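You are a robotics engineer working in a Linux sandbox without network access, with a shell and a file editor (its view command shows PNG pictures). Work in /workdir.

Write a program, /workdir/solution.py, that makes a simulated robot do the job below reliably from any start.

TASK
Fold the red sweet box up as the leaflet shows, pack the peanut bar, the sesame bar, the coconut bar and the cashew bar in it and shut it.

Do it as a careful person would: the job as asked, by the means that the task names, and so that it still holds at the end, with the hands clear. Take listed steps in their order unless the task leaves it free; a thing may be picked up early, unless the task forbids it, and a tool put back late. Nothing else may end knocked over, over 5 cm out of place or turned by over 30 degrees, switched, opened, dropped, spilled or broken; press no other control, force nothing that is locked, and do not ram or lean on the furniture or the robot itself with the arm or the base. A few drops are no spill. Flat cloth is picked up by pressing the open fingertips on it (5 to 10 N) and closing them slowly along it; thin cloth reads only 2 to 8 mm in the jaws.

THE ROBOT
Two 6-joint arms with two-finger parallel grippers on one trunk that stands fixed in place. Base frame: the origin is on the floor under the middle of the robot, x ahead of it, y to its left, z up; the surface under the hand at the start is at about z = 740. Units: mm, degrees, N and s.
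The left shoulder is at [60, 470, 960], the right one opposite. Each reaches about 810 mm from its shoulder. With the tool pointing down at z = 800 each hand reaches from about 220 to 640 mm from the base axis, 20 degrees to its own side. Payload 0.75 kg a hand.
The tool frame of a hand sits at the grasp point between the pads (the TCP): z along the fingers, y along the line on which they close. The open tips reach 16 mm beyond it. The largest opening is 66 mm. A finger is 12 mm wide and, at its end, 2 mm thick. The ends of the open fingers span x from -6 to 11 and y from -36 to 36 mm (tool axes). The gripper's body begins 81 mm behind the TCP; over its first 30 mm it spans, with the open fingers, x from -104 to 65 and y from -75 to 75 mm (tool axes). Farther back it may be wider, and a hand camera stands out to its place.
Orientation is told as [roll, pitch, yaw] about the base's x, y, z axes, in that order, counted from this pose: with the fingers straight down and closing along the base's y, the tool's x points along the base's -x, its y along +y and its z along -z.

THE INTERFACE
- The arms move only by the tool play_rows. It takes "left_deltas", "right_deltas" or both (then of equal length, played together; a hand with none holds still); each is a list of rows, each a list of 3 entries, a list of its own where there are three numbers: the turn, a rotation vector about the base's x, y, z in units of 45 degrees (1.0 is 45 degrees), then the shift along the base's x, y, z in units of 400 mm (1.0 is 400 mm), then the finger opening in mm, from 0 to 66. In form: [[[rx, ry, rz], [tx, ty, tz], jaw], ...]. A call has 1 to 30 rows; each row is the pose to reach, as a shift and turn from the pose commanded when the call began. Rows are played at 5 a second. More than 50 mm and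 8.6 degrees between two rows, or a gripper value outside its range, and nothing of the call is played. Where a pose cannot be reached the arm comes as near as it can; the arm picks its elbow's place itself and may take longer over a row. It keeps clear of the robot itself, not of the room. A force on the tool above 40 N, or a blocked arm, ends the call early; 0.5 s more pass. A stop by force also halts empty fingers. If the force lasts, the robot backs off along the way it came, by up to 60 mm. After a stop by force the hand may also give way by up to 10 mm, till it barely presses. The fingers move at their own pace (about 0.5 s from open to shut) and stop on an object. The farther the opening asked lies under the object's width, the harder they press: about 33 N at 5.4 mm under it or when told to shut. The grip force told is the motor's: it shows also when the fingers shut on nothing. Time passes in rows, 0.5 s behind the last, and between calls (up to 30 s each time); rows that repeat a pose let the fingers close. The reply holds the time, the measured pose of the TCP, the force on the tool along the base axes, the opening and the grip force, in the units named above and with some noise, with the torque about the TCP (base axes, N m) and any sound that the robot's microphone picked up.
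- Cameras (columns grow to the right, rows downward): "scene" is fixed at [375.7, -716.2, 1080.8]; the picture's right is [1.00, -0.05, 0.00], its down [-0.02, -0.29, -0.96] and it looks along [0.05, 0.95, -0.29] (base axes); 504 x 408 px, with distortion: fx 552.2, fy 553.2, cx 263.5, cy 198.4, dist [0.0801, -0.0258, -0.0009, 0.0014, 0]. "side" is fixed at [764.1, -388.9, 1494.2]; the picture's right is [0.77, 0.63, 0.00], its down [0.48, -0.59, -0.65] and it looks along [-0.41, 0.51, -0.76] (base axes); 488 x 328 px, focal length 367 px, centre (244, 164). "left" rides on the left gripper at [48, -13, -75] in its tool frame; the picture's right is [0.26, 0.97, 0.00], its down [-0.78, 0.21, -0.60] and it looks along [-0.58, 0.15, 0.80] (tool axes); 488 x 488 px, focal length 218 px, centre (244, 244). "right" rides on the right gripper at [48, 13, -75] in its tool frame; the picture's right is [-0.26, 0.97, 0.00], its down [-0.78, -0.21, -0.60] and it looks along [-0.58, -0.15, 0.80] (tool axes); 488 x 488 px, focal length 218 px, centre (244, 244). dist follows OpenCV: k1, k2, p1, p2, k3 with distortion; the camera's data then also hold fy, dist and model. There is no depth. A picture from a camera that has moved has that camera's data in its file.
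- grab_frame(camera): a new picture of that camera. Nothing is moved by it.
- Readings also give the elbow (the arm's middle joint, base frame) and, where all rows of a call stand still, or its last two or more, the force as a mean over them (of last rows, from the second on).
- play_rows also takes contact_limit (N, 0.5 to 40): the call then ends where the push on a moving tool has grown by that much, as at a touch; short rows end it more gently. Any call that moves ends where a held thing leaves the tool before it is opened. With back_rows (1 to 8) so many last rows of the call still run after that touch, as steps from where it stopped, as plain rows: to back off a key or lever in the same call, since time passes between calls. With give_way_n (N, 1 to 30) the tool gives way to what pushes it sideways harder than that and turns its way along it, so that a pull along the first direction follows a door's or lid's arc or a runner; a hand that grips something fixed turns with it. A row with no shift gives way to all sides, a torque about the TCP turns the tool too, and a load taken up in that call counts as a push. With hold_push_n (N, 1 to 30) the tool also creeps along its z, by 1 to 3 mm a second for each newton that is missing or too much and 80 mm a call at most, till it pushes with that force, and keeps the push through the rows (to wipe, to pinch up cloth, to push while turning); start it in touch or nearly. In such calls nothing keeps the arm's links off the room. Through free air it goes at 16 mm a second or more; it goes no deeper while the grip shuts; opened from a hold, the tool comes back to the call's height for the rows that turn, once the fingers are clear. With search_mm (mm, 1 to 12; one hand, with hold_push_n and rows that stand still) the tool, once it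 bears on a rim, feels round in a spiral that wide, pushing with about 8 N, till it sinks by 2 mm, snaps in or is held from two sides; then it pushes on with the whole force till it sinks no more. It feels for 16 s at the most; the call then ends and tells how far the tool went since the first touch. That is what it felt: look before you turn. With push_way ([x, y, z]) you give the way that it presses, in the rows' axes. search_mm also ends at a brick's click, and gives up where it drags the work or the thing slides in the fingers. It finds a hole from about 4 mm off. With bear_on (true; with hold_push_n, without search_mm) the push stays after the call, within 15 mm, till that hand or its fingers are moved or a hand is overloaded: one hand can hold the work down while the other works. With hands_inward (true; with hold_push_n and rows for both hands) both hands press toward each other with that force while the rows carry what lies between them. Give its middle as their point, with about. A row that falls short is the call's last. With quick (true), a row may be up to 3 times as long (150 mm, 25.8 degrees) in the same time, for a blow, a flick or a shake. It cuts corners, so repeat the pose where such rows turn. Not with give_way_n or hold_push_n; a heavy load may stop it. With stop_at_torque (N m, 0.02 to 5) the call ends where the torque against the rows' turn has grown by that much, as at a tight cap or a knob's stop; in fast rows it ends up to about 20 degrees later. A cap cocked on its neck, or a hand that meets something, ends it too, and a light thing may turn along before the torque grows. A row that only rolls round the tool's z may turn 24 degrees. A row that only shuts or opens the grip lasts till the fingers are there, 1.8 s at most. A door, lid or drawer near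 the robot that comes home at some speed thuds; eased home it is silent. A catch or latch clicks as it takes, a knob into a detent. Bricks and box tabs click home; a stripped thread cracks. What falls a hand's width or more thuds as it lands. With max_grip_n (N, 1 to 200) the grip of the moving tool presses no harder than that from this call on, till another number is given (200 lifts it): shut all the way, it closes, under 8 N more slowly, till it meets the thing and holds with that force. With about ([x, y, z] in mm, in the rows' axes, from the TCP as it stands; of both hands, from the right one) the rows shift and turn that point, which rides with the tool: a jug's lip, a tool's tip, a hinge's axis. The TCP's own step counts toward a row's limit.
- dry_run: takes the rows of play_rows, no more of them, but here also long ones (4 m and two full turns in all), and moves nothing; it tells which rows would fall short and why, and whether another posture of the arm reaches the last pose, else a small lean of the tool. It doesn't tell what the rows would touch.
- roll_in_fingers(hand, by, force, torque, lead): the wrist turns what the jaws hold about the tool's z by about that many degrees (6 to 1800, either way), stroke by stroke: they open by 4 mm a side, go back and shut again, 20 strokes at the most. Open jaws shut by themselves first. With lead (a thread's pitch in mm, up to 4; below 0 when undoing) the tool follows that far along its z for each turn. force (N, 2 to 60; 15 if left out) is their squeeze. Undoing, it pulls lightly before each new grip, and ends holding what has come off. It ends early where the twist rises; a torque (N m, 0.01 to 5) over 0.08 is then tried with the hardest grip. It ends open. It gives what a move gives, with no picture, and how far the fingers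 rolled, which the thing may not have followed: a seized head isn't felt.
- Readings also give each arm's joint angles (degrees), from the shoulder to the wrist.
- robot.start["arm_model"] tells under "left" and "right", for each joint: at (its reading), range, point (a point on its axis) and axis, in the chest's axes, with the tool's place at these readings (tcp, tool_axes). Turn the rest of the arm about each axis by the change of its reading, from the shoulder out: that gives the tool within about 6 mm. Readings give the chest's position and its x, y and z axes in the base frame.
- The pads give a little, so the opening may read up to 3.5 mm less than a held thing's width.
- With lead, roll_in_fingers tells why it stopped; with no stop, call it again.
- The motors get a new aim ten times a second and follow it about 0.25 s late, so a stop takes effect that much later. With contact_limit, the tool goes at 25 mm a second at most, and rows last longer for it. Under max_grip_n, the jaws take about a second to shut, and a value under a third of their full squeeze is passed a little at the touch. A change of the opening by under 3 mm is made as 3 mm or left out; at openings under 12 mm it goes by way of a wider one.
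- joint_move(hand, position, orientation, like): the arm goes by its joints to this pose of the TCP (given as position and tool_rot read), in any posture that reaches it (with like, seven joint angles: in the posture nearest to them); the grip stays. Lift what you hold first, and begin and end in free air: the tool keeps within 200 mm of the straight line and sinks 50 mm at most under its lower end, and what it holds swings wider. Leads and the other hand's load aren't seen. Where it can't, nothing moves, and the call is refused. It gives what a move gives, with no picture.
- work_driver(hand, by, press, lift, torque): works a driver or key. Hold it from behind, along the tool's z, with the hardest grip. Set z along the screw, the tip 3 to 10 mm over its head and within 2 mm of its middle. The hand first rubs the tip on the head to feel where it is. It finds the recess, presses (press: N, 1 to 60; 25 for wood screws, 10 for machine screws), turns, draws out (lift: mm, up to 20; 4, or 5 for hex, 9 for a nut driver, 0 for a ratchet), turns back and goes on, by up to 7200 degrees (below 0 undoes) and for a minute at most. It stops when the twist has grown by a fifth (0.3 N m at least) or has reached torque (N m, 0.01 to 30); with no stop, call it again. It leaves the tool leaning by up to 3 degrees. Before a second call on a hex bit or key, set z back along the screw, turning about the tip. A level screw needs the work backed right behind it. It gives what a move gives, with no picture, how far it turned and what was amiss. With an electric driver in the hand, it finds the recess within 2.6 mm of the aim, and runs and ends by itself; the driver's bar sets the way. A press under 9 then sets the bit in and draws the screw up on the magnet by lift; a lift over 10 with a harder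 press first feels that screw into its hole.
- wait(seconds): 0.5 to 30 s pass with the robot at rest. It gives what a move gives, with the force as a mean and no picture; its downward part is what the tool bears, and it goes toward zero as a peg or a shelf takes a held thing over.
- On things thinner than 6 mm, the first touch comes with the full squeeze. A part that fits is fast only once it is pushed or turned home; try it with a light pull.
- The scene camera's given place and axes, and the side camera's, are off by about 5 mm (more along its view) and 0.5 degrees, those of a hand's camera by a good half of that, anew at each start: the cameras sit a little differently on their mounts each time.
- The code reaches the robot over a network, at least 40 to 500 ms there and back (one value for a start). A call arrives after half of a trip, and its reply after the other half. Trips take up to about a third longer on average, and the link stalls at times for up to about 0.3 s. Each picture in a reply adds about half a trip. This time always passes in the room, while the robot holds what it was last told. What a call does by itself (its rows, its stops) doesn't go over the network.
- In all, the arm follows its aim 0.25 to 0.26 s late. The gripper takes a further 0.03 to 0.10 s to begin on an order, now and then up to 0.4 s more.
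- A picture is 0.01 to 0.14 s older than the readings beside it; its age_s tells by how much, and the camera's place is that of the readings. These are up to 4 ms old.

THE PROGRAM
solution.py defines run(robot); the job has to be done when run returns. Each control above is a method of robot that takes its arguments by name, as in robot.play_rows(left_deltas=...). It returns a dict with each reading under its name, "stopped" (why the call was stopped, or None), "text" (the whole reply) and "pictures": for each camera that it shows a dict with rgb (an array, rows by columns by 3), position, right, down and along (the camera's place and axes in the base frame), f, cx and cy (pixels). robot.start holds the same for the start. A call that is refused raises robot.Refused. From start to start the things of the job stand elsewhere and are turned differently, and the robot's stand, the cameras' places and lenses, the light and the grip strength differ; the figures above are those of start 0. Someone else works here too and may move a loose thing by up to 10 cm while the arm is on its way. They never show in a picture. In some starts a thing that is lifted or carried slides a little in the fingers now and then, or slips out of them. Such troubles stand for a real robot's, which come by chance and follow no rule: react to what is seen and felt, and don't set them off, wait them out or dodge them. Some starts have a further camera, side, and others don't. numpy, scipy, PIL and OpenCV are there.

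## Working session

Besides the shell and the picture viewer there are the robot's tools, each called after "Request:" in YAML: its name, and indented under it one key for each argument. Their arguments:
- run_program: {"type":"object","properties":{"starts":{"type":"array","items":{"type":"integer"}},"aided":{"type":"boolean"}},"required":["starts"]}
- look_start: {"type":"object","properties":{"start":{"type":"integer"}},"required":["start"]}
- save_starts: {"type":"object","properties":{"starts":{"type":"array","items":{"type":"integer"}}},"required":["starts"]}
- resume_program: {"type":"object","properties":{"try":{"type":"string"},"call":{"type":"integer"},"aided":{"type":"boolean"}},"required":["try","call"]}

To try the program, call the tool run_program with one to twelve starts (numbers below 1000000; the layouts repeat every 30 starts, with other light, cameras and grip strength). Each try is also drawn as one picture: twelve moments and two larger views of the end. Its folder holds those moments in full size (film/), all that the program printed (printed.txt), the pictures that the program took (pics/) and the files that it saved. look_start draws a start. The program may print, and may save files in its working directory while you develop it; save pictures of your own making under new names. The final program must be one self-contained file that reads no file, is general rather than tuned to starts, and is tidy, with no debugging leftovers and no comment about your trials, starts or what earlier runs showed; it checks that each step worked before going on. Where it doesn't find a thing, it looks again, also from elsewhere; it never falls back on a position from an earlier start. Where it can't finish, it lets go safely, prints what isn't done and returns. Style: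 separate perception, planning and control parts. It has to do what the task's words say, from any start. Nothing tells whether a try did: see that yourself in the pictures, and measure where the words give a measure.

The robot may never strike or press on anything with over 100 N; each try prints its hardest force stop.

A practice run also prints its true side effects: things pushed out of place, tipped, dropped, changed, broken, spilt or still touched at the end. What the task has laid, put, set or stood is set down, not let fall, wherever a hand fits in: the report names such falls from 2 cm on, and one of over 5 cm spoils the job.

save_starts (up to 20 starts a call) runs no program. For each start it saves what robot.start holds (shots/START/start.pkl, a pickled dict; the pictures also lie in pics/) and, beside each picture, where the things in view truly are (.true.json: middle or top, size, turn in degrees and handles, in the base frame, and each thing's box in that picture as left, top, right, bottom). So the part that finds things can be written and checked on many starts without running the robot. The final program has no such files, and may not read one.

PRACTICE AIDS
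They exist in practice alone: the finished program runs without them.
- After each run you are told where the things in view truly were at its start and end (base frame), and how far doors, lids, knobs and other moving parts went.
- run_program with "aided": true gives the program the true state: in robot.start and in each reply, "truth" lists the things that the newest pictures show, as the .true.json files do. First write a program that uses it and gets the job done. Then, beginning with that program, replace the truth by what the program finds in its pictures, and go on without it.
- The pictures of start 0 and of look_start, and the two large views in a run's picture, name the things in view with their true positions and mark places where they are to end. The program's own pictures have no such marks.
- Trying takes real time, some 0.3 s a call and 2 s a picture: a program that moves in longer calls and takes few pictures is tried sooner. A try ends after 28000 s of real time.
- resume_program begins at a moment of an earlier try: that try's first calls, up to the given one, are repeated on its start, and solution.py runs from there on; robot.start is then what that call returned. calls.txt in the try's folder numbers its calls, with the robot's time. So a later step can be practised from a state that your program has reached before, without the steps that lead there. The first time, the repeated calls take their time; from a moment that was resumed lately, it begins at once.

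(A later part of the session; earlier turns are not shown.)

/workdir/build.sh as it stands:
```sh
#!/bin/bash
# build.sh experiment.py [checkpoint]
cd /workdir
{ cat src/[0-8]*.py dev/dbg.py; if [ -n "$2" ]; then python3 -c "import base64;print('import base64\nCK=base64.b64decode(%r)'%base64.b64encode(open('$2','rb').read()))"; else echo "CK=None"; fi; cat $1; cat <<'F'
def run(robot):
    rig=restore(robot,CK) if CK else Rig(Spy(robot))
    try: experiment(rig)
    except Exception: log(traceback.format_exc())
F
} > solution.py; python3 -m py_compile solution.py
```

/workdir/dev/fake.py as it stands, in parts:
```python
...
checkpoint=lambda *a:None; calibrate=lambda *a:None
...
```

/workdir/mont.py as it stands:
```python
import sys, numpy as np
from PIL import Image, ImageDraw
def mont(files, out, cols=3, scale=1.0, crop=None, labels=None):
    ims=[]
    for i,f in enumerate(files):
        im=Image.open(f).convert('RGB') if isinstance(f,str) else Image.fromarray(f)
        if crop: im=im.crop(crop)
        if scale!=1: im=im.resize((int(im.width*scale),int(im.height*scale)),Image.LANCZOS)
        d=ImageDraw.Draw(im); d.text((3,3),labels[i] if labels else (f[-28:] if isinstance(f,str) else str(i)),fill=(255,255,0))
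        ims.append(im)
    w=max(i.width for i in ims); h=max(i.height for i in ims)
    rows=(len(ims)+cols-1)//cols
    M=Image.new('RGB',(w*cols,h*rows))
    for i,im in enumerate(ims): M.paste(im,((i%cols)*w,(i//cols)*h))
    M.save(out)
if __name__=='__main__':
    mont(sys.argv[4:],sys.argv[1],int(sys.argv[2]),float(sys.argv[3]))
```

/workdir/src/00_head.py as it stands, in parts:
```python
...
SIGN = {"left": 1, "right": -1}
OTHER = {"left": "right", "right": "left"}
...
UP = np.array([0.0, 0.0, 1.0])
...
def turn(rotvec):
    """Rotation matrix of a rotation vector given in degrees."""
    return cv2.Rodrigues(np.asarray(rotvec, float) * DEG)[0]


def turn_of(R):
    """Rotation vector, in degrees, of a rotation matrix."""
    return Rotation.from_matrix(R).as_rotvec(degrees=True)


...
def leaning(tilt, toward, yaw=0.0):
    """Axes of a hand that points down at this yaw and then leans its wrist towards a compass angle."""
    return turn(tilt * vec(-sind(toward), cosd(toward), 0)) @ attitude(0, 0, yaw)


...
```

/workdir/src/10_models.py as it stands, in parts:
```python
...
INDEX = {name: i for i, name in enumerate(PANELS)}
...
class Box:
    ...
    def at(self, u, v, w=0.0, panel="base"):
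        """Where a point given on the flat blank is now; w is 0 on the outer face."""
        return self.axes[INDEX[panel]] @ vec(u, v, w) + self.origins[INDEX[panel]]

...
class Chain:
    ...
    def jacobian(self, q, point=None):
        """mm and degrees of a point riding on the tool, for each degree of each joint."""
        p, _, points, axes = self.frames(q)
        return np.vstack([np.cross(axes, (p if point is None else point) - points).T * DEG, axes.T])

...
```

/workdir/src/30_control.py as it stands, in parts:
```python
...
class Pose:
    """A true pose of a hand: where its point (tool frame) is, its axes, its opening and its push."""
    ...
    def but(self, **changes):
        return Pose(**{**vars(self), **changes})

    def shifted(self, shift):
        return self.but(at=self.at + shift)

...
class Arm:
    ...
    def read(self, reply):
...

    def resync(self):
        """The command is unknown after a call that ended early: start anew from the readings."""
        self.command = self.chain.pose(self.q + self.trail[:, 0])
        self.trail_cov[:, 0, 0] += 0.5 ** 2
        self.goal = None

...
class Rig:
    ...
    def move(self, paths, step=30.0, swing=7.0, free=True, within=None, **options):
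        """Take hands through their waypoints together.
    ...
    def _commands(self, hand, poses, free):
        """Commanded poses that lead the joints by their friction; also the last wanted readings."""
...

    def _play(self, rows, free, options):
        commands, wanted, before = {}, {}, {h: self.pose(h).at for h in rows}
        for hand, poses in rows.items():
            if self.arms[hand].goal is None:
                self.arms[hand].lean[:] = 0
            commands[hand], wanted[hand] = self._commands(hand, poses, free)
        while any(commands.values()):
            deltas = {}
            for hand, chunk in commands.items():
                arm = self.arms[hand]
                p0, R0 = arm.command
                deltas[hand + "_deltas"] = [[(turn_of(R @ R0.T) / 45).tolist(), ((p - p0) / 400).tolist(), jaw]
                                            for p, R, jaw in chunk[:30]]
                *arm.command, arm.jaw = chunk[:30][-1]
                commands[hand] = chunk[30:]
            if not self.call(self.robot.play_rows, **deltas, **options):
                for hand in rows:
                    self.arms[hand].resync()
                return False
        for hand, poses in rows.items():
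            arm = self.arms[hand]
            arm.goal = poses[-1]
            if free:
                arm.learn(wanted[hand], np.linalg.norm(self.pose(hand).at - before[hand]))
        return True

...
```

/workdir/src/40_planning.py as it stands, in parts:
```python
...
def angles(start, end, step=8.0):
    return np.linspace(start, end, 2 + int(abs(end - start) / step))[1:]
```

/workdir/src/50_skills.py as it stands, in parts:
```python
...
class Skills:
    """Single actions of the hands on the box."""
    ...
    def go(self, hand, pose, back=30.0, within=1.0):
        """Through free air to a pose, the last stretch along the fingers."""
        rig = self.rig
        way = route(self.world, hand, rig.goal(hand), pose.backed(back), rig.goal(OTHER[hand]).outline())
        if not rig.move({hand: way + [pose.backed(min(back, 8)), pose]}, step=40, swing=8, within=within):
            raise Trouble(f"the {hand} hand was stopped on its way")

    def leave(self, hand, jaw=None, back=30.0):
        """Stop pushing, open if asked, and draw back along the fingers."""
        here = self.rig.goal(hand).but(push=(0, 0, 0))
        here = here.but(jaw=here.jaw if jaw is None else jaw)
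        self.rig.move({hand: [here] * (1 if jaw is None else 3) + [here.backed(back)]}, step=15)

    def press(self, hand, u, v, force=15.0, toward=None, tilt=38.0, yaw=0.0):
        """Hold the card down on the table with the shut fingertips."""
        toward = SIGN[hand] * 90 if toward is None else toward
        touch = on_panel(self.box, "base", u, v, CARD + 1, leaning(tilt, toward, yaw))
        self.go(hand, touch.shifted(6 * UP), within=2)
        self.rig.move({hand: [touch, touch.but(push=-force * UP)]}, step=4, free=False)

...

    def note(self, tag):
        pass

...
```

```bash
cd /workdir; cat dev/dbg.py dev/x11.py dev/fake.py dev/util.py
```

```text
import pickle,time,traceback
np.set_printoptions(precision=1,suppress=True,linewidth=220)
def log(*a): open('out.txt','a').write(' '.join(f'{x:.1f}' if isinstance(x,float) else str(x) for x in a)+'\n')
SHORT={'front wall':'front','wall top':'top','inner wall':'inner','back wall':'back','lid flap':'flap','left lid wing':'left wing','right lid wing':'right wing'}
class Spy:
    """wraps robot: counts calls, keeps truth, logs odd lines"""
    def __init__(s,robot,n=0): s.r=robot; s.start=robot.start; s.Refused=robot.Refused; s.n=n; s.T={}; s.fresh=set(); s.note(robot.start); s.views=[]
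    def note(s,r):
        s.fresh=set()
        for t in r.get('truth') or []:
            n=t['name'].replace('red sweet box','').strip(); n=SHORT.get(n,n) or 'box'; s.T[n]=t; s.fresh.add(n)
    def __getattr__(s,k):
        def f(**a):
            r=getattr(s.r,k)(**a); s.n+=1; s.note(r)
            ex=[l for l in r['text'].split('\n') if not l.startswith(('time_s','left_','right_','chest','left joints allow','right joints allow','taken','stops so far'))]
            if ex or r['stopped']: log('  !call',s.n,'stopped',r['stopped'],ex)
            return r
        return f
    def tr(s,only=None):
        t=' '.join(f"{''.join(w[0] for w in n.split()) if ' ' in n else n}:{s.T[n]['now']:.1f}" for n in PANELS if n in s.fresh and abs(s.T[n].get('now',0))>0.5 and (only is None or n in only))
        if 'box' in s.fresh: b=s.T['box']; t+=f" box{np.int32(b['centre'])} y{wrap(b['yaw']+90):.0f}"+(f" TILT{b['tilt']}" if b['tilt'] else '')
        return t
def show(rig,tag='',hands=HANDS):
    s=''
    for h in hands:
        g=rig.goal(h); p=rig.pose(h,g.point); s+=f" {h[0]}{rig.world.box.local(p.at)} e{(p.at-g.at)@rig.world.box.R} f{np.int32(rig.arms[h].force@rig.world.box.R)} g{rig.arms[h].gap:.0f}"
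    log(rig.robot.n,tag,s,rig.robot.tr())
def checkpoint(rig,name):
    pickle.dump((rig.robot.n,{k:v for k,v in rig.__dict__.items() if k not in('robot','reply','world','arms')},rig.world.x,rig.world.cov,{h:dict(a.__dict__,chain=a.chain.__dict__,goal=a.goal and a.goal.__dict__) for h,a in rig.arms.items()}),open(name+'.ck','wb'))
    log('CHECKPOINT',name,rig.robot.n)
def restore(robot,data):
    n,d,x,cov,arms=pickle.loads(data); rig=Rig.__new__(Rig); rig.__dict__.update(d); rig.robot=Spy(robot,n); rig.reply=robot.start; rig.arms={}
    for h,a in arms.items():
        A=Arm.__new__(Arm); A.__dict__.update(a); A.chain=Chain.__new__(Chain); A.chain.__dict__.update(a['chain']); A.goal=a['goal'] and Pose(**a['goal']); rig.arms[h]=A
    rig.world=World({h:a.chain for h,a in rig.arms.items()}); rig.world.x=x; rig.world.cov=cov
    return rig
_view=Rig.view
def _logged_view(rig,name,picture=None):
    v=_view(rig,name,picture); r=rig.robot
    pickle.dump(dict(name=name,pic=dict(rgb=v.rgb,position=v.told_eye,right=v.told_R[:,0],down=v.told_R[:,1],along=v.told_R[:,2],f=v.focal[0],fy=v.focal[1],cx=v.centre[0]+.5,cy=v.centre[1]+.5,dist=v.dist),q=v.q,gap=v.gap,x=rig.world.x,cov=rig.world.cov,T={n:r.T[n] for n in r.fresh},n=r.n,qs={h:(a.q,a.gap) for h,a in rig.arms.items()},chains={h:a.chain.__dict__ for h,a in rig.arms.items()}),open('views.pkl','ab'))
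    return v
Rig.view=_logged_view
def calibrate(rig):
    W=rig.world; vs=[rig.view(n,p) for n,p in rig.robot.start['pictures'].items()]
    x,y,yaw=find_blank(vs)
    for n,val,sp in (('x',x,15),('y',y,15),('yaw',yaw,4)): W.expect(n,val,sp)
    W.absorb([v for v in vs if v.name not in HANDS],(10,6,3))
    W.absorb([v for v in vs if v.name in HANDS],(24,16,10,6,3,3),fingers=True)
    c=W.box.p
    for (dx,dy,z),(r,p,y) in (((-20,150,870),(40,0,0)),((-30,130,830),(20,-15,-35)),((-20,150,800),(45,10,25))):
        rig.move({h:Pose((c[0]+dx,c[1]+s*dy,z),attitude(-s*r,p,s*y),66) for h,s in SIGN.items()})
        log('cal',W.absorb([rig.view(h) for h in HANDS],(12,8,5,3,3),fingers=True),W.box.state[:6]); show(rig)
_call=Rig.call
def _logged_call(rig,control,**a):
    ok=_call(rig,control,**a); rec={'n':rig.robot.n,'ok':ok,'stopped':rig.reply['stopped']}
    for h,A in rig.arms.items():
        if h+'_torque' in rig.reply:
            rec[h]=dict(q=A.q,cmd=A.chain.solve(*A.command,A.q)[0],w=np.r_[rig.reply[h+'_force'],rig.reply[h+'_torque']],J=A.chain.jacobian(A.q),lean=A.lean.copy(),trail=A.trail.copy(),moved=h+'_deltas' in a)
    pickle.dump(rec,open('states.pkl','ab')); return ok
Rig.call=_logged_call
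_play=Rig._play
def _checked_play(rig,rows,free,options):
    W=rig.world; B=W.box; msg=''
    for h,ps in rows.items():
        q=rig.arms[h].q; worst={}; q4=999; o=OTHER[h]
        for k,p in enumerate(ps):
            q,miss=W.joints(h,p.tcp,p.R,q); q4=min(q4,abs(q[4])); P=p.outline()
            if k%2 and k!=len(ps)-1: continue
            d={'stand':np.maximum(P[:,0]-STAND_FRONT,P[:,2]-STAND_TOP).min()-10,'table':P[-len(GRIPPER):,2].min()-TABLE-22,'hand':cKDTree((rows[o][k] if o in rows else rig.goal(o)).outline()).query(P,distance_upper_bound=80)[0].min()-25,'leaflet':(605+0.55*(P[:,2]-TABLE)-P[:,0]).min()-5}
            if free and k>2: d.update({n:x+1.4 for n,x in zip(PANELS,B.distances(P))})
            for n,x in d.items(): worst[n]=min(worst.get(n,1e9),x)
            worst['limit']=min(worst.get('limit',1e9),np.minimum(q-W.chains[h].limits[0],W.chains[h].limits[1]-q).min()-6)
        bad={n:round(float(x)) for n,x in worst.items() if x<0}
        if q4<15: bad['q4']=round(q4)
        if bad: msg+=f' {h} {bad}'
    if msg: log('   ? call',rig.robot.n+1,msg)
    return _play(rig,rows,free,options)
Rig._play=_checked_play
def _note(S,tag): show(S.rig,str(tag))
Skills.note=_note
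def _look(S,cams=('side',),expect={}):
    rig=S.rig; W=rig.world
    for n,a in expect.items(): W.expect(n,a,1)
    if getattr(rig.robot.r,'fake',0): return
    vs=[rig.view(c) for c in cams]
    for n in PANELS:
        if n!='base' and n in rig.robot.fresh: W.expect(n,rig.robot.T[n]['now'],0.3)
    for n,sp in (('x',4),('y',4),('yaw',1.5)): W.expect(n,None,sp)
    g=W.absorb(vs,(14,8,5,3,3)); log(rig.robot.n,'look',cams,g,W.box.state[[0,1,5]],rig.robot.tr())
Skills.look=_look
def side_grip(s):
    return lambda box: on_panel(box,HANDS[s<0]+' side',0,s*118,1.5,leaning(90,s*90))
def ear_grip(name,s,e):
    return lambda box: on_panel(box,name,e*86,s*127,1.5,leaning(90,s*90))
def experiment(rig):
    S=Skills(rig)
    rig.move({'left':rig.goal('left').shifted(30*UP)})
    S.raise_sides(62); S.look(HANDS+('side',),{'left side':45,'right side':45}); checkpoint(rig,'raised')
    for h,s in SIGN.items():
        S.press(OTHER[h],0,-s*30); S.swing(h,h+' side',side_grip(s),110); S.look((h,'side'),{h+' side':90}); S.leave(OTHER[h],back=50)
    checkpoint(rig,'sides')
    for h,s in SIGN.items():
        S.press(OTHER[h],0,-s*30)
        for e,n in ((-1,' front ear'),(1,' back ear')):
            S.swing(h,h+n,ear_grip(h+n,s,e),107); S.look((h,'side'),{h+n:90})
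        S.leave(OTHER[h],back=50)
    checkpoint(rig,'ears')
"""python3 dev/fake.py experiment.py x y yaw : kinematics only"""
exec(open('/workdir/dev/util.py').read())
exec(open('/workdir/dev/dbg.py').read())
def log(*a): print(*[f'{x:.1f}' if isinstance(x,float) else x for x in a])
Rig.call=_call; Skills.note=lambda S,t: print('  -',t,*[f"{h[0]}{np.int32(S.rig.arms[h].q)}" for h in HANDS])
Arm.learn=lambda *a:None; Arm.sag=lambda s:np.zeros(6); Arm.FRICTION=np.zeros(6); Arm.STIFFNESS=np.ones(6)*1e9; Arm.read=lambda s,r:None; Arm.gap=66
class Fake:
    fake=1; Refused=RuntimeError
    def __init__(s): s.start=start_views(2)[0]; s.rows=0
    def play_rows(s,**a):
        for h in HANDS:
            if h+'_deltas' in a:
                A=s.rig.arms[h]; D=a[h+'_deltas']; s.rows+=len(D); R0=turn(-45*vec(*D[-1][0]))@A.command[1]; p0=A.command[0]-400*vec(*D[-1][1]); pp,Rp=p0,R0
                for r,t,j in D:
                    p,R=p0+400*vec(*t),turn(45*vec(*r))@R0; A.q=A.chain.solve(p,R,A.q)[0]
                    if np.linalg.norm(p-pp)>48 or np.linalg.norm(turn_of(R@Rp.T))>8.4: print('   LONG ROW')
                    pp,Rp=p,R
                A.gap=D[-1][2]
        return dict(stopped=None,text='')
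    def wait(s,**a): return dict(stopped=None,text='')
_init=Arm.__init__
def init(s,hand,chain,reply): s.q=chain.at.copy(); s.force=np.zeros(3); _init(s,hand,chain,reply)
Arm.__init__=init
F=Fake(); rig=F.rig=Rig(Spy(F)); CK=None
for n,v in zip(('x','y','yaw'),sys.argv[2:]): rig.world.expect(n,float(v),1)
checkpoint=lambda *a:None; calibrate=lambda *a:None
exec(open(sys.argv[1]).read()); t=time.time(); experiment(rig); print('calls',rig.robot.n,'rows',F.rows,'cpu %.0f'%(time.time()-t))
import sys,pickle,glob,json,time,os
sys.path.insert(0,'/workdir')
from mont import mont
for _f in sorted(glob.glob('/workdir/src/[0-8]*.py')): exec(compile(open(_f).read(),_f,'exec'))
np.set_printoptions(precision=2,suppress=True,linewidth=220)
K6=[0,1,3,4,5,6]
def draw(box,v,scale=1,gamma=0.8):
    im=cv2.resize((255*(v.rgb/255.)**gamma).astype(np.uint8),None,fx=scale,fy=scale).copy(); k=RIM[:,0].astype(int)
    n=box.axes[k][:,:,2]; P=np.einsum('nij,nj->ni',box.axes[k][:,:,:2],RIM[:,1:3])+box.origins[k]; P=P+n*CARD*(((v.eye-P)*n).sum(1)>0)[:,None]
    vis=(box.first_hit(v.eye,P-v.eye)[1]>1-2/np.linalg.norm(P-v.eye,axis=1))&((P-v.eye)@v.R[:,2]>20)
    for p in (v.project(P[vis])+.5)*scale-.5: cv2.circle(im,(int(round(p[0])),int(round(p[1]))),max(0,int(scale)-1),(0,255,255),-1)
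    return im
def start_views(s):
    d=pickle.load(open(f'/workdir/shots/{s}/start.pkl','rb'))
    ch={h:Chain(d['arm_model'][h],d['chest position'],d['chest axes']) for h in HANDS}
    vs=[View(n,p) for n,p in d['pictures'].items()]
    for v in vs:
        if v.name in HANDS:
            o,a=camera_mount(v.name); R=v.told_R@a.T; v.q=ch[v.name].solve(v.told_eye-R@o,R,ch[v.name].at)[0]; v.gap=66
    T={}
    for f in glob.glob(f'/workdir/shots/{s}/pics/*.true.json'):
        for t in json.load(open(f))['things']: T[t['name']]=t
    return d,ch,vs,T
def load_views(d):
    out=[]
    with open(d+'/views.pkl','rb') as f:
        while True:
            try: out.append(pickle.load(f))
            except EOFError: return out
def revive(r):
    ch={}
    for h,c in r['chains'].items(): ch[h]=Chain.__new__(Chain); ch[h].__dict__.update(c)
    W=World(ch); W.x=r['x'].copy(); W.cov=r['cov'].copy(); v=View(r['name'],r['pic']); v.q=r['q']; v.gap=r['gap']; W.place(v); return W,v
def last_run(): return sorted(glob.glob('/workdir/runs/*'))[-1]
def load_states(d):
    out=[]
    with open(d+'/states.pkl','rb') as f:
        while True:
            try: out.append(pickle.load(f))
            except EOFError: return out
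```

```bash
cd /workdir; sed -i "s/text=''/text='time_s'/g" dev/fake.py; python3 - <<'E'
import re
s=open('dev/x11.py').read()
s=s.replace("S.press(OTHER[h],0,-s*30); S.swing","S.press(OTHER[h],0,-s*50,tilt=42); S.swing").replace("S.press(OTHER[h],0,-s*30)\n","S.press(OTHER[h],0,-s*40,tilt=35)\n")
open('dev/x11.py','w').write(s)
E
python3 dev/fake.py dev/x11.py 380 -22 0; ls runs | tail -5; cat mont.py; ls start0/pics
```

```text
  - near l[48 42 84  3 49 46] r[44 38 93  4 45 41]
  - squeezed l[49 45 79  0 54 49] r[46 40 90  0 49 46]
  - (41, 8, -4, 16) l[50 46 75 -2 60 52] r[47 41 86 -3 54 49]
  - (41, 16, -8, 16) l[52 49 71 -5 66 54] r[48 43 82 -6 60 52]
  - (41, 25, -6, 14) l[51 47 72 -4 64 53] r[48 41 84 -4 58 50]
  - (41, 35, 0, 11) l[50 43 77  0 58 50] r[46 38 88  0 53 46]
  - (41, 45, 5, 9) l[49 40 81  4 54 46] r[45 35 91  4 49 42]
  - (41, 62, 10, 8) l[48 38 83  8 50 43] r[44 33 93  9 46 38]
  - left side l[ 55  59  50 -11  86  57] r[ 38  40 104  80  32 -32]
  - right side l[ 42  43  97  76  30 -23] r[ 52  51  67 -12  78  57]
  - left front ear l[ 57  41  82   0  56 163] r[ 41  40 100  61  29 -11]
   ? call 35  left {'hand': -16}
  - left back ear l[ 48  54  56   0  69 -58] r[ 41  40 100  61  29 -11]
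   ? call 36  left {'hand': -14}
  - right front ear l[45 43 91 55 29  0] r[ 54  35  93   0  51 160]
   ? call 46  right {'hand': -16}
  - right back ear l[45 43 91 55 29  0] r[ 45  47  70   0  62 -61]
   ? call 47  right {'hand': -14}
calls 48 rows 574 cpu 2
013_start2
014_start2
015_start2
016_start2
017_start2
import sys, numpy as np
from PIL import Image, ImageDraw
def mont(files, out, cols=3, scale=1.0, crop=None, labels=None):
    ims=[]
    for i,f in enumerate(files):
        im=Image.open(f).convert('RGB') if isinstance(f,str) else Image.fromarray(f)
        if crop: im=im.crop(crop)
        if scale!=1: im=im.resize((int(im.width*scale),int(im.height*scale)),Image.LANCZOS)
        d=ImageDraw.Draw(im); d.text((3,3),labels[i] if labels else (f[-28:] if isinstance(f,str) else str(i)),fill=(255,255,0))
        ims.append(im)
    w=max(i.width for i in ims); h=max(i.height for i in ims)
    rows=(len(ims)+cols-1)//cols
    M=Image.new('RGB',(w*cols,h*rows))
    for i,im in enumerate(ims): M.paste(im,((i%cols)*w,(i//cols)*h))
    M.save(out)
if __name__=='__main__':
    mont(sys.argv[4:],sys.argv[1],int(sys.argv[2]),float(sys.argv[3]))
000_left.json
000_left.png
000_right.json
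000_right.png
000_scene.json
000_scene.png
000_side.json
000_side.png
```

View /workdir/start0/pics/000_side.png

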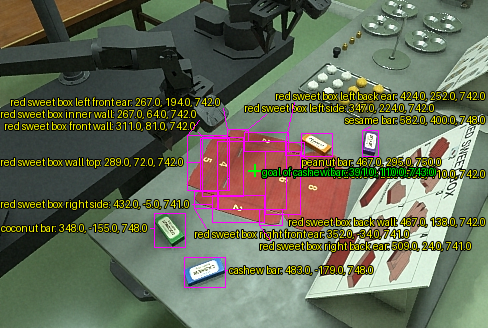

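```bash
cd /workdir; ./build.sh dev/x11.py runs/007_start2/held.ck
```

```text
(no output)
```

Request:
resume_program:
  try: "runs/007_start2"
  call: 14
  aided: true

```text
start 2: the program ran to its end; ended at 22 s after 2 calls; force stops 0; side effects: none; picture: runs/018_start2/film.png
truly, at the start (base frame, mm): red sweet box middle [380.0, -21.0, 741.0], turned -91.0 degrees; peanut bar middle [338.0, 253.0, 748.0], turned -105.0 degrees; red sweet box inside top [381.0, -21.0, 743.0], turned -91.0 degrees; sesame bar middle [489.0, 209.0, 748.0], turned 85.0 degrees; coconut bar middle [281.0, -263.0, 748.0], turned 62.0 degrees; cashew bar middle [376.0, -287.0, 748.0], turned 52.0 degrees; red sweet box right side middle [377.0, -144.0, 741.0], turned to 0.0 degrees (shut 90.0, open 0.0); red sweet box right back ear middle [459.0, -145.0, 741.0], turned to 0.0 degrees (shut 90.0, open 0.0); red sweet box right front ear middle [292.0, -141.0, 741.0], turned to -0.0 degrees (shut 90.0, open 0.0); red sweet box back wall middle [463.0, -24.0, 741.0], turned to -0.0 degrees (shut 90.0, open 0.0); red sweet box right lid wing middle [541.0, -138.0, 741.0], turned to 0.0 degrees (shut 90.0, open 0.0); red sweet box front wall middle [296.0, -19.0, 741.0], turned to -0.0 degrees (shut 90.0, open 0.0); red sweet box wall top middle [273.0, -19.0, 741.0], turned to -0.0 degrees (shut 90.0, open 0.0); red sweet box inner wall middle [249.0, -18.0, 741.0], turned to 0.0 degrees (shut 90.0, open 0.0); red sweet box lid middle [541.0, -26.0, 741.0], turned to -0.0 degrees (shut 90.0, open 0.0); red sweet box left front ear middle [298.0, 103.0, 741.0], turned to -0.0 degrees (shut 90.0, open 0.0)
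truly, at the end (base frame, mm): red sweet box middle [381.0, -24.0, 742.0], turned -91.0 degrees; peanut bar middle [338.0, 253.0, 748.0], turned -105.0 degrees; red sweet box inside top [383.0, -24.0, 743.0], turned -91.0 degrees; sesame bar middle [489.0, 209.0, 748.0], turned 85.0 degrees; coconut bar middle [281.0, -263.0, 748.0], turned 62.0 degrees; cashew bar middle [376.0, -287.0, 748.0], turned 52.0 degrees; red sweet box right side middle [378.0, -146.0, 742.0], turned to 0.0 degrees (shut 90.0, open 0.0); red sweet box left side middle [384.0, 99.0, 742.0], turned to 0.0 degrees (shut 90.0, open 0.0); red sweet box back wall middle [464.0, -26.0, 741.0], turned to -0.0 degrees (shut 90.0, open 0.0); red sweet box front wall middle [298.0, -22.0, 742.0], turned to 0.0 degrees (shut 90.0, open 0.0); red sweet box right front ear middle [293.0, -143.0, 742.0], turned to 0.0 degrees (shut 90.0, open 0.0); red sweet box left back ear middle [467.0, 96.0, 742.0], turned to 0.0 degrees (shut 90.0, open 0.0); red sweet box wall top middle [274.0, -21.0, 742.0], turned to -0.0 degrees (shut 90.0, open 0.0); red sweet box left front ear middle [299.0, 100.0, 742.0], turned to 0.0 degrees (shut 90.0, open 0.0); red sweet box right back ear middle [461.0, -147.0, 742.0], turned to 0.0 degrees (shut 90.0, open 0.0); red sweet box inner wall middle [251.0, -20.0, 742.0], turned to -0.0 degrees (shut 90.0, open 0.0)
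truly, parts that move: red sweet box right side turns from 90 (shut) to 0 (open) degrees: 0 at the start, 0 to 0 on the way, 0 at the end; red sweet box right back ear turns from 90 (shut) to 0 (open) degrees: 0 at the start, 0 to 0 on the way, 0 at the end; red sweet box right front ear turns from 90 (shut) to 0 (open) degrees: -0 at the start, -0 to -0 on the way, 0 at the end; red sweet box back wall turns from 90 (shut) to 0 (open) degrees: -0 at the start, -0 to -0 on the way, -0 at the end; red sweet box right lid wing turns from 90 (shut) to 0 (open) degrees: 0 at the start, 0 to 0 on the way, 0 at the end; red sweet box front wall turns from 90 (shut) to 0 (open) degrees: -0 at the start, -0 to -0 on the way, 0 at the end; red sweet box wall top turns from 90 (shut) to 0 (open) degrees: -0 at the start, -0 to -0 on the way, -0 at the end; red sweet box inner wall turns from 90 (shut) to 0 (open) degrees: 0 at the start, 0 to 0 on the way, -0 at the end
```

```bash
cd /workdir; d=$(ls -d runs/*|tail -1); cat $d/out.txt
```

```text
Traceback (most recent call last):
  File "solution.py", line 993, in run
    try: experiment(rig)
         ~~~~~~~~~~^^^^^
  File "solution.py", line 981, in experiment
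    S.raise_sides(62); S.look(HANDS+('side',),{'left side':45,'right side':45}); checkpoint(rig,'raised')
    ~~~~~~~~~~~~~^^^^
  File "solution.py", line 872, in raise_sides
    self.go(hand, pose.shifted(8 * UP))
    ~~~~~~~^^^^^^^^^^^^^^^^^^^^^^^^^^^^
  File "solution.py", line 825, in go
    if not rig.move({hand: way + [pose.backed(min(back, 8)), pose]}, step=40, swing=8, within=within):
           ~~~~~~~~^^^^^^^^^^^^^^^^^^^^^^^^^^^^^^^^^^^^^^^^^^^^^^^^^^^^^^^^^^^^^^^^^^^^^^^^^^^^^^^^^^
  File "solution.py", line 671, in move
    done = self._play(self._interpolate(paths, step, swing), free, options)
  File "solution.py", line 958, in _checked_play
    return _play(rig,rows,free,options)
  File "solution.py", line 727, in _play
    if not self.call(self.robot.play_rows, **deltas, **options):
           ~~~~~~~~~^^^^^^^^^^^^^^^^^^^^^^^^^^^^^^^^^^^^^^^^^^^
  File "solution.py", line 936, in _logged_call
    ok=_call(rig,control,**a); rec={'n':rig.robot.n,'ok':ok,'stopped':rig.reply['stopped']}
  File "solution.py", line 739, in call
    self.reply = control(**arguments)
                 ~~~~~~~^^^^^^^^^^^^^
  File "solution.py", line 895, in f
    r=getattr(s.r,k)(**a); s.n+=1; s.note(r)
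Refused: row 1 steps farther than a row can; nothing moved
```

```bash
cd /workdir; python3 - <<'E'
s=open('src/30_control.py').read()
s=s.replace("""            commands[hand], wanted[hand] = self._commands(hand, poses, free)
        while any""","""            commands[hand], wanted[hand] = self._commands(hand, poses, free)
        commands = self._within_row_limits(commands)
        while any""")
s=s.replace("""    def _play(self, rows, free, options):""","""    def _within_row_limits(self, commands):
        last, rows = {h: self.arms[h].command for h in commands}, {h: [] for h in commands}
        for row in zip(*commands.values()):
            steps = {h: (p - last[h][0], turn_of(R @ last[h][1].T), jaw) for h, (p, R, jaw) in zip(commands, row)}
            n = 1 + int(max(max(np.linalg.norm(shift) / 48, np.linalg.norm(spin) / 8.4)
                            for shift, spin, _ in steps.values()))
            for hand, (shift, spin, jaw) in steps.items():
                p, R = last[hand][:2]
                rows[hand] += [(p + shift * k / n, turn(spin * k / n) @ R, jaw) for k in range(1, n + 1)]
                last[hand] = rows[hand][-1]
        return rows

    def _play(self, rows, free, options):""")
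open('src/30_control.py','w').write(s)
E
python3 dev/fake.py dev/x11.py 380 -22 0 | tail -3; ./build.sh dev/x11.py runs/007_start2/held.ck
```

```text
  - right back ear l[45 43 91 55 29  0] r[ 45  47  70   0  62 -61]
   ? call 47  right {'hand': -14}
calls 48 rows 574 cpu 2
```

Request:
resume_program:
  try: "runs/007_start2"
  call: 14
  aided: true

```text
start 2: the program ran to its end; ended at 214 s after 79 calls; force stops 0; side effects: none; picture: runs/019_start2/film.png
truly, at the start (base frame, mm): red sweet box middle [380.0, -21.0, 741.0], turned -91.0 degrees; peanut bar middle [338.0, 253.0, 748.0], turned -105.0 degrees; red sweet box inside top [381.0, -21.0, 743.0], turned -91.0 degrees; sesame bar middle [489.0, 209.0, 748.0], turned 85.0 degrees; coconut bar middle [281.0, -263.0, 748.0], turned 62.0 degrees; cashew bar middle [376.0, -287.0, 748.0], turned 52.0 degrees; red sweet box right side middle [377.0, -144.0, 741.0], turned to 0.0 degrees (shut 90.0, open 0.0); red sweet box right back ear middle [459.0, -145.0, 741.0], turned to 0.0 degrees (shut 90.0, open 0.0); red sweet box right front ear middle [292.0, -141.0, 741.0], turned to -0.0 degrees (shut 90.0, open 0.0); red sweet box back wall middle [463.0, -24.0, 741.0], turned to -0.0 degrees (shut 90.0, open 0.0); red sweet box right lid wing middle [541.0, -138.0, 741.0], turned to 0.0 degrees (shut 90.0, open 0.0); red sweet box front wall middle [296.0, -19.0, 741.0], turned to -0.0 degrees (shut 90.0, open 0.0); red sweet box wall top middle [273.0, -19.0, 741.0], turned to -0.0 degrees (shut 90.0, open 0.0); red sweet box inner wall middle [249.0, -18.0, 741.0], turned to 0.0 degrees (shut 90.0, open 0.0); red sweet box lid middle [541.0, -26.0, 741.0], turned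 to -0.0 degrees (shut 90.0, open 0.0); red sweet box left front ear middle [298.0, 103.0, 741.0], turned to -0.0 degrees (shut 90.0, open 0.0)
truly, at the end (base frame, mm): red sweet box middle [379.0, -26.0, 742.0], turned -90.0 degrees; peanut bar middle [338.0, 253.0, 748.0], turned -105.0 degrees; red sweet box inside top [380.0, -26.0, 743.0], turned -90.0 degrees; sesame bar middle [489.0, 209.0, 748.0], turned 85.0 degrees; coconut bar middle [281.0, -263.0, 748.0], turned 62.0 degrees; cashew bar middle [376.0, -287.0, 748.0], turned 52.0 degrees; red sweet box left side middle [380.0, 96.0, 744.0], turned to 7.8 degrees (shut 90.0, open 0.0); red sweet box right back ear middle [460.0, -148.0, 744.0], turned to 0.0 degrees (shut 90.0, open 0.0); red sweet box right side middle [377.0, -148.0, 744.0], turned to 7.1 degrees (shut 90.0, open 0.0); red sweet box left back ear middle [462.0, 95.0, 744.0], turned to 0.0 degrees (shut 90.0, open 0.0); red sweet box back wall middle [462.0, -27.0, 742.0], turned to -0.0 degrees (shut 90.0, open 0.0); red sweet box left front ear middle [295.0, 96.0, 744.0], turned to -0.0 degrees (shut 90.0, open 0.0); red sweet box front wall middle [295.0, -25.0, 742.0], turned to 0.0 degrees (shut 90.0, open 0.0); red sweet box right lid wing middle [541.0, -139.0, 742.0], turned to 0.0 degrees (shut 90.0, open 0.0); red sweet box lid middle [540.0, -27.0, 742.0], turned to -0.0 degrees (shut 90.0, open 0.0); red sweet box wall top middle [271.0, -25.0, 742.0], turned to -0.0 degrees (shut 90.0, open 0.0)
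truly, parts that move: red sweet box right side turns from 90 (shut) to 0 (open) degrees: 0 at the start, 0 to 27.2 on the way, 7.1 at the end; red sweet box right back ear turns from 90 (shut) to 0 (open) degrees: 0 at the start, 0 to 0 on the way, 0 at the end; red sweet box right front ear turns from 90 (shut) to 0 (open) degrees: -0 at the start, -0 to -0 on the way, 0 at the end; red sweet box back wall turns from 90 (shut) to 0 (open) degrees: -0 at the start, -0 to 0.1 on the way, -0 at the end; red sweet box right lid wing turns from 90 (shut) to 0 (open) degrees: 0 at the start, 0 to 0 on the way, 0 at the end; red sweet box front wall turns from 90 (shut) to 0 (open) degrees: -0 at the start, -0 to -0 on the way, 0 at the end; red sweet box wall top turns from 90 (shut) to 0 (open) degrees: -0 at the start, -0 to -0 on the way, -0 at the end; red sweet box inner wall turns from 90 (shut) to 0 (open) degrees: 0 at the start, 0 to 0 on the way, -0 at the end
```

```bash
cd /workdir; d=$(ls -d runs/*|tail -1); cat $d/out.txt
```

```text
27 near  l[  0.4 144.8   1. ] e[ 0.4 -0.7  0.2] f[0 0 0] g66 r[  -0.5 -146.7    1.4] e[-0.5 -1.2  0.6] f[-1 -2 -1] g66  box[381 -22 742] y-2
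28 squeezed  l[  1.5 142.8   3.9] e[1.5 0.3 3.1] f[-7 24  4] g66 r[   0.2 -141.5    3.3] e[0.2 1.  2.5] f[ -6 -23   8] g66 ls:4.1 rs:2.4 box[381 -21 741] y-2
29 (41, 8, -4, 16)  l[  0.5 142.    8.5] e[ 0.5 -0.1  2. ] f[-8 25  4] g66 r[  -1.  -141.2    9.7] e[-1.   0.9  3.2] f[ -8 -25   4] g66 ls:10.6 rs:9.8 box[380 -21 742] y-2
30 (41, 16, -8, 16)  l[ -0.5 141.2  13.7] e[-0.5  0.3  1.6] f[-9 27  4] g66 r[  -1.8 -139.7   14.6] e[-1.8  1.2  2.5] f[ -8 -26   3] g66 ls:18.2 rs:15.1 box[379 -20 743] y-2 TILT1
31 (41, 25, -6, 14)  l[ -1.9 141.5  13.4] e[-1.9  2.9 -4.7] f[12 -2 -6] g66 r[  -1.8 -139.1   14.4] e[-1.8 -0.5 -3.7] f[ 9 -3 -6] g66 ls:17.3 rs:17.7 box[379 -20 741] y-1
32 (41, 35, 0, 11)  l[ -3.2 136.8  23.4] e[-3.2  1.7 -0.9] f[10 -2 -3] g66 r[  -2.4 -137.2   20.5] e[-2.4 -2.1 -3.8] f[ 9  0 -5] g66 ls:32.7 rs:27.2 box[377 -21 741] y-1
33 (41, 45, 5, 9)  l[-15.2 113.6  28.4] e[-15.2 -16.9  -1.4] f[ 10 -13  -5] g66 r[ -13.2 -114.    28.8] e[-13.2  16.5  -1. ] f[ 8  9 -5] g66 ls:10.9 rs:7.8 box[378 -26 742] y-1
34 (41, 62, 10, 8)  l[-13.5 107.6  33. ] e[-13.5 -13.1  -4. ] f[ 10 -11  -5] g66 r[ -11.4 -108.1   34. ] e[-11.4  12.6  -3. ] f[ 9 10 -5] g66 ls:10.9 rs:7.8 box[378 -26 742] y-1
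CHECKPOINT raised 35
44 left side  l[ 7.1 98.5 16.8] e[ 7.1  2.6 -0.2] f[-8 14  1] g0 r[  3.1 -48.    3.7] e[ 3.1  2.  -0.3] f[-3 -3 21] g0 ls:7.8 rs:7.8 box[378 -25 741] y-1
57 right side  l[ 1.6 48.2  4. ] e[ 1.6 -1.8 -0. ] f[ 0  0 16] g0 r[   8.7 -100.4   17. ] e[ 8.7 -4.5 -0. ] f[ -7 -11   2] g0 ls:7.8 rs:7.1 box[378 -26 741] y-1
CHECKPOINT sides 59
68 left front ear  l[-50.2  76.9  29.1] e[1.1 1.  2.1] f[-7 10  2] g0 r[  2.  -38.4   3.6] e[ 2.   1.6 -0.4] f[-2 -2 20] g0 ls:7.8 rs:7.1 box[378 -26 741] y-1
   ? call 75  left {'hand': -16}
75 left back ear  l[51.4 78.5 21.8] e[ 0.   2.6 -5.2] f[ 16 -18  -4] g0 r[  2.1 -38.2   3.7] e[ 2.1  1.8 -0.3] f[-2 -1 21] g0 ls:7.8 rs:7.1 box[378 -25 741] y0
   ? call 76  left {'hand': -14}
86 right front ear  l[ 2.9 39.9  3.9] e[ 2.9 -0.1 -0.1] f[-2  0 18] g0 r[-50.5 -77.2  27.4] e[ 0.8 -1.4  0.4] f[-7 -8  2] g0 ls:7.8 rs:7.1 box[379 -27 741] y0
   ? call 91  right {'hand': -16}
91 right back ear  l[ 2.9 39.8  3.8] e[ 2.9 -0.2 -0.2] f[ 0  1 17] g0 r[ 51.6 -76.5  23.9] e[ 0.3 -0.6 -3.1] f[12 14 -5] g0 ls:7.8 rs:7.1 box[379 -27 741] y0
   ? call 92  right {'hand': -14}
CHECKPOINT ears 93
```

```bash
cd /workdir; python3 - <<'E'
s=open('src/50_skills.py').read()
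s=s.replace("""    def note(self, tag):""","""    def push_round(self, hand, panel, place, start, to, force):
        \"\"\"Push a panel round its crease with the fingertip at place(box), pushing harder where it lags.\"\"\"
        rig, box = self.rig, self.box
        for angle in [*angles(start, to, 14), to, to]:
            folded = box.folded({panel: angle})
            pose, normal = place(folded), folded.axes[INDEX[panel]][:, 2]
            rig.move({hand: pose.but(push=pose.push + normal * force)}, step=5, free=False)
            lag = (pose.at - rig.pose(hand, pose.point).at) @ normal
            self.note((panel, int(angle), round(force, 1), round(lag, 1)))
            if angle == to and lag < 1:
                break
            force = np.clip(force + 0.7 * lag * rig.arms[hand].stiffness(pose.at, normal), 0, 22)
        return force

    def note(self, tag):""")
open('src/50_skills.py','w').write(s)
s=open('src/30_control.py').read()
s=s.replace("""    def resync(self):""","""    def stiffness(self, point, direction):
        \"\"\"Newtons for each mm that this point of the hand is pushed aside.\"\"\"
        return 1 / np.sum((direction @ self.chain.jacobian(self.q, point)[:3]) ** 2 / self.STIFFNESS)

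    def resync(self):""")
open('src/30_control.py','w').write(s)
E
cat > dev/x12.py <<'E'
def experiment(rig):
    S=Skills(rig)
    for h,s in SIGN.items():
        name=h+' side'; R=S.box.R@leaning(45,s*90)
        def place(box):
            a=box[name]
            return Pose(box.at(0,s*np.interp(a,(10,45,80),(139,135,131)),np.interp(a,(10,45),(-3.5,0)),name),R,66,pad(s,66),-2*s*box.axes[INDEX[name]][:,1])
        S.press(OTHER[h],0,s*5,force=18,tilt=25)
        out=Pose(S.box.at(0,s*149,2.5),R,66,pad(s,66))
        S.go(h,out.shifted(3*UP)); S.note('near')
        rig.move({h:[out.but(push=-3*UP),out.but(at=S.box.at(0,s*138,2.0),push=-3*UP)]},step=3,free=False); S.note('under')
        a=12; f=3
        for to in (50,80,110) if s>0 else (110,):
            f=S.push_round(h,name,place,a,to,f); a=max(20,to-35)
            rig.move({h:[place(S.box.folded({name:b})).but(push=(0,0,0)) for b in angles(to,a)]},step=5,free=False); S.note('released'); f=3
        S.leave(h,back=30); S.look((h,'side')); S.leave(OTHER[h],back=50)
    checkpoint(rig,'sides')
E
python3 dev/fake.py dev/x12.py 380 -22 0 | grep -v side; ./build.sh dev/x12.py runs/019_start2/raised.ck
```

```text
  - near l[ 33  35 111  83  36 -38] r[48 44 84 29 34 26]
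  - under l[ 34  36 109  83  35 -38] r[48 44 84 29 34 26]
  - released l[ 34  35 109  82  35 -36] r[48 44 84 29 34 26]
  - released l[ 36  33 108  79  35 -31] r[48 44 84 29 34 26]
  - released l[ 37  33 106  77  34 -27] r[48 44 84 29 34 26]
   ? call 23  left {'hand': -23}
   ? call 24  left {'hand': -23}
   ? call 25  right {'hand': -23}
  - near l[51 50 73 24 39 34] r[ 27  32 116  83  39 -44]
  - under l[51 50 73 24 39 34] r[ 29  33 115  84  38 -44]
  - released l[51 50 73 24 39 34] r[ 32  30 112  79  37 -34]
calls 37 rows 214 cpu 1
```

Request:
resume_program:
  try: "runs/019_start2"
  call: 21
  aided: true

```text
start 2: the program ran to its end; ended at 39 s after 1 calls; force stops 1, the hardest at 44 N; side effects: sweet box is still touched; picture: runs/020_start2/film.png
truly, at the start (base frame, mm): red sweet box middle [380.0, -21.0, 741.0], turned -91.0 degrees; peanut bar middle [338.0, 253.0, 748.0], turned -105.0 degrees; red sweet box inside top [381.0, -21.0, 743.0], turned -91.0 degrees; sesame bar middle [489.0, 209.0, 748.0], turned 85.0 degrees; coconut bar middle [281.0, -263.0, 748.0], turned 62.0 degrees; cashew bar middle [376.0, -287.0, 748.0], turned 52.0 degrees; red sweet box right side middle [377.0, -144.0, 741.0], turned to 0.0 degrees (shut 90.0, open 0.0); red sweet box right back ear middle [459.0, -145.0, 741.0], turned to 0.0 degrees (shut 90.0, open 0.0); red sweet box right front ear middle [292.0, -141.0, 741.0], turned to -0.0 degrees (shut 90.0, open 0.0); red sweet box back wall middle [463.0, -24.0, 741.0], turned to -0.0 degrees (shut 90.0, open 0.0); red sweet box right lid wing middle [541.0, -138.0, 741.0], turned to 0.0 degrees (shut 90.0, open 0.0); red sweet box front wall middle [296.0, -19.0, 741.0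], turned to -0.0 degrees (shut 90.0, open 0.0); red sweet box wall top middle [273.0, -19.0, 741.0], turned to -0.0 degrees (shut 90.0, open 0.0); red sweet box inner wall middle [249.0, -18.0, 741.0], turned to 0.0 degrees (shut 90.0, open 0.0); red sweet box lid middle [541.0, -26.0, 741.0], turned to -0.0 degrees (shut 90.0, open 0.0); red sweet box left front ear middle [298.0, 103.0, 741.0], turned to -0.0 degrees (shut 90.0, open 0.0)
truly, at the end (base frame, mm): red sweet box middle [403.0, 37.0, 741.0], turned -94.0 degrees; peanut bar middle [338.0, 253.0, 748.0], turned -105.0 degrees; red sweet box inside top [404.0, 37.0, 743.0], turned -94.0 degrees; sesame bar middle [490.0, 214.0, 748.0], turned 87.0 degrees; coconut bar middle [281.0, -263.0, 748.0], turned 62.0 degrees; cashew bar middle [376.0, -287.0, 748.0], turned 52.0 degrees; red sweet box right side middle [395.0, -85.0, 742.0], turned to 0.1 degrees (shut 90.0, open 0.0); red sweet box left side middle [410.0, 159.0, 742.0], turned to 0.1 degrees (shut 90.0, open 0.0); red sweet box front wall middle [319.0, 42.0, 742.0], turned to 0.1 degrees (shut 90.0, open 0.0); red sweet box left front ear middle [325.0, 164.0, 742.0], turned to 0.0 degrees (shut 90.0, open 0.0); red sweet box right back ear middle [477.0, -90.0, 742.0], turned to 0.1 degrees (shut 90.0, open 0.0); red sweet box back wall middle [486.0, 32.0, 742.0], turned to 0.0 degrees (shut 90.0, open 0.0); red sweet box right front ear middle [310.0, -79.0, 742.0], turned to 0.1 degrees (shut 90.0, open 0.0); red sweet box wall top middle [296.0, 44.0, 742.0], turned to -0.0 degrees (shut 90.0, open 0.0); red sweet box left back ear middle [493.0, 154.0, 742.0], turned to 0.1 degrees (shut 90.0, open 0.0); red sweet box inner wall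 middle [272.0, 45.0, 742.0], turned to -0.0 degrees (shut 90.0, open 0.0)
truly, parts that move: red sweet box right side turns from 90 (shut) to 0 (open) degrees: 0 at the start, 0 to 0.1 on the way, 0.1 at the end; red sweet box right back ear turns from 90 (shut) to 0 (open) degrees: 0 at the start, 0 to 0.1 on the way, 0.1 at the end; red sweet box right front ear turns from 90 (shut) to 0 (open) degrees: -0 at the start, -0 to 0.1 on the way, 0.1 at the end; red sweet box back wall turns from 90 (shut) to 0 (open) degrees: -0 at the start, -0 to -0 on the way, 0 at the end; red sweet box right lid wing turns from 90 (shut) to 0 (open) degrees: 0 at the start, 0 to 0 on the way, 0 at the end; red sweet box front wall turns from 90 (shut) to 0 (open) degrees: -0 at the start, -0 to 0.1 on the way, 0.1 at the end; red sweet box wall top turns from 90 (shut) to 0 (open) degrees: -0 at the start, -0 to -0 on the way, -0 at the end; red sweet box inner wall turns from 90 (shut) to 0 (open) degrees: 0 at the start, 0 to 0 on the way, -0 at the end
```

```bash
cd /workdir; d=$(ls -d runs/*|tail -1); cat $d/out.txt; head -40 runs/019_start2/calls.txt
```

```text
  !call 36 stopped stopped in row 9 (right hand): the force on the tool passed its limit at 44 N (the readings are from after the stop); the commanded pose is now the measured one ['stopped in row 9 (right hand): the force on the tool passed its limit at 44 N (the readings are from after the stop); the commanded pose is now the measured one']
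Traceback (most recent call last):
  File "solution.py", line 1024, in run
    try: experiment(rig)
         ~~~~~~~~~~^^^^^
  File "solution.py", line 1012, in experiment
    S.press(OTHER[h],0,s*5,force=18,tilt=25)
    ~~~~~~~^^^^^^^^^^^^^^^^^^^^^^^^^^^^^^^^^
  File "solution.py", line 855, in press
    self.go(hand, touch.shifted(6 * UP), within=2)
    ~~~~~~~^^^^^^^^^^^^^^^^^^^^^^^^^^^^^^^^^^^^^^^
  File "solution.py", line 843, in go
    raise Trouble(f"the {hand} hand was stopped on its way")
<run_path>.Trouble: the right hand was stopped on its way

1 3.4 s play_rows
2 3.6 s grab_frame
3 4.0 s grab_frame
4 6.8 s play_rows
5 7.0 s grab_frame
6 7.4 s grab_frame
7 11.0 s play_rows
8 11.2 s grab_frame
9 11.6 s grab_frame
10 14.1 s play_rows
11 15.7 s play_rows
12 17.2 s play_rows
13 18.8 s play_rows
14 20.3 s play_rows
15 21.9 s play_rows
16 25.5 s play_rows
17 27.0 s play_rows
18 28.5 s play_rows
19 30.2 s play_rows
20 34.2 s play_rows
21 35.9 s play_rows
22 37.4 s play_rows
23 39.0 s play_rows
24 41.1 s play_rows
25 42.9 s play_rows
26 44.4 s play_rows
27 45.9 s play_rows
28 48.3 s play_rows
29 49.5 s play_rows
30 50.6 s play_rows
31 52.0 s play_rows
32 53.6 s play_rows
33 55.0 s play_rows
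34 56.7 s play_rows
35 59.6 s play_rows
36 63.0 s play_rows
37 64.6 s play_rows
38 66.7 s play_rows
39 70.1 s play_rows
40 71.6 s play_rows
```

Request:
resume_program:
  try: "runs/019_start2"
  call: 35
  aided: true

```text
start 2: the program ran to its end; ended at 144 s after 51 calls; force stops 0; side effects: none; picture: runs/021_start2/film.png
truly, at the start (base frame, mm): red sweet box middle [380.0, -21.0, 741.0], turned -91.0 degrees; peanut bar middle [338.0, 253.0, 748.0], turned -105.0 degrees; red sweet box inside top [381.0, -21.0, 743.0], turned -91.0 degrees; sesame bar middle [489.0, 209.0, 748.0], turned 85.0 degrees; coconut bar middle [281.0, -263.0, 748.0], turned 62.0 degrees; cashew bar middle [376.0, -287.0, 748.0], turned 52.0 degrees; red sweet box right side middle [377.0, -144.0, 741.0], turned to 0.0 degrees (shut 90.0, open 0.0); red sweet box right back ear middle [459.0, -145.0, 741.0], turned to 0.0 degrees (shut 90.0, open 0.0); red sweet box right front ear middle [292.0, -141.0, 741.0], turned to -0.0 degrees (shut 90.0, open 0.0); red sweet box back wall middle [463.0, -24.0, 741.0], turned to -0.0 degrees (shut 90.0, open 0.0); red sweet box right lid wing middle [541.0, -138.0, 741.0], turned to 0.0 degrees (shut 90.0, open 0.0); red sweet box front wall middle [296.0, -19.0, 741.0], turned to -0.0 degrees (shut 90.0, open 0.0); red sweet box wall top middle [273.0, -19.0, 741.0], turned to -0.0 degrees (shut 90.0, open 0.0); red sweet box inner wall middle [249.0, -18.0, 741.0], turned to 0.0 degrees (shut 90.0, open 0.0); red sweet box lid middle [541.0, -26.0, 741.0], turned to -0.0 degrees (shut 90.0, open 0.0); red sweet box left front ear middle [298.0, 103.0, 741.0], turned to -0.0 degrees (shut 90.0, open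 0.0)
truly, at the end (base frame, mm): red sweet box middle [370.0, -28.0, 742.0], turned -90.0 degrees; peanut bar middle [338.0, 253.0, 748.0], turned -105.0 degrees; red sweet box inside top [372.0, -28.0, 743.0], turned -90.0 degrees; sesame bar middle [489.0, 209.0, 748.0], turned 85.0 degrees; coconut bar middle [281.0, -263.0, 748.0], turned 62.0 degrees; cashew bar middle [376.0, -287.0, 748.0], turned 52.0 degrees; red sweet box right side middle [370.0, -141.0, 759.0], turned to 58.3 degrees (shut 90.0, open 0.0); red sweet box front wall middle [287.0, -27.0, 742.0], turned to 0.0 degrees (shut 90.0, open 0.0); red sweet box right back ear middle [452.0, -141.0, 759.0], turned to 0.0 degrees (shut 90.0, open 0.0); red sweet box left side middle [371.0, 86.0, 758.0], turned to 51.6 degrees (shut 90.0, open 0.0); red sweet box back wall middle [454.0, -29.0, 742.0], turned to -0.0 degrees (shut 90.0, open 0.0); red sweet box right front ear middle [285.0, -140.0, 759.0], turned to 0.0 degrees (shut 90.0, open 0.0); red sweet box wall top middle [263.0, -27.0, 742.0], turned to -0.0 degrees (shut 90.0, open 0.0); red sweet box left front ear middle [287.0, 87.0, 758.0], turned to 0.0 degrees (shut 90.0, open 0.0); red sweet box left back ear middle [454.0, 85.0, 757.0], turned to 0.0 degrees (shut 90.0, open 0.0); red sweet box inner wall middle [240.0, -27.0, 742.0], turned to -0.0 degrees (shut 90.0, open 0.0)
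truly, parts that move: red sweet box right side turns from 90 (shut) to 0 (open) degrees: 0 at the start, 0 to 115.8 on the way, 58.3 at the end; red sweet box right back ear turns from 90 (shut) to 0 (open) degrees: 0 at the start, 0 to 0 on the way, 0 at the end; red sweet box right front ear turns from 90 (shut) to 0 (open) degrees: -0 at the start, -0 to -0 on the way, 0 at the end; red sweet box back wall turns from 90 (shut) to 0 (open) degrees: -0 at the start, -0 to 0.1 on the way, -0 at the end; red sweet box right lid wing turns from 90 (shut) to 0 (open) degrees: 0 at the start, 0 to 0 on the way, 0 at the end; red sweet box front wall turns from 90 (shut) to 0 (open) degrees: -0 at the start, -0 to -0 on the way, 0 at the end; red sweet box wall top turns from 90 (shut) to 0 (open) degrees: -0 at the start, -0 to -0 on the way, -0 at the end; red sweet box inner wall turns from 90 (shut) to 0 (open) degrees: 0 at the start, 0 to 0 on the way, -0 at the end
```

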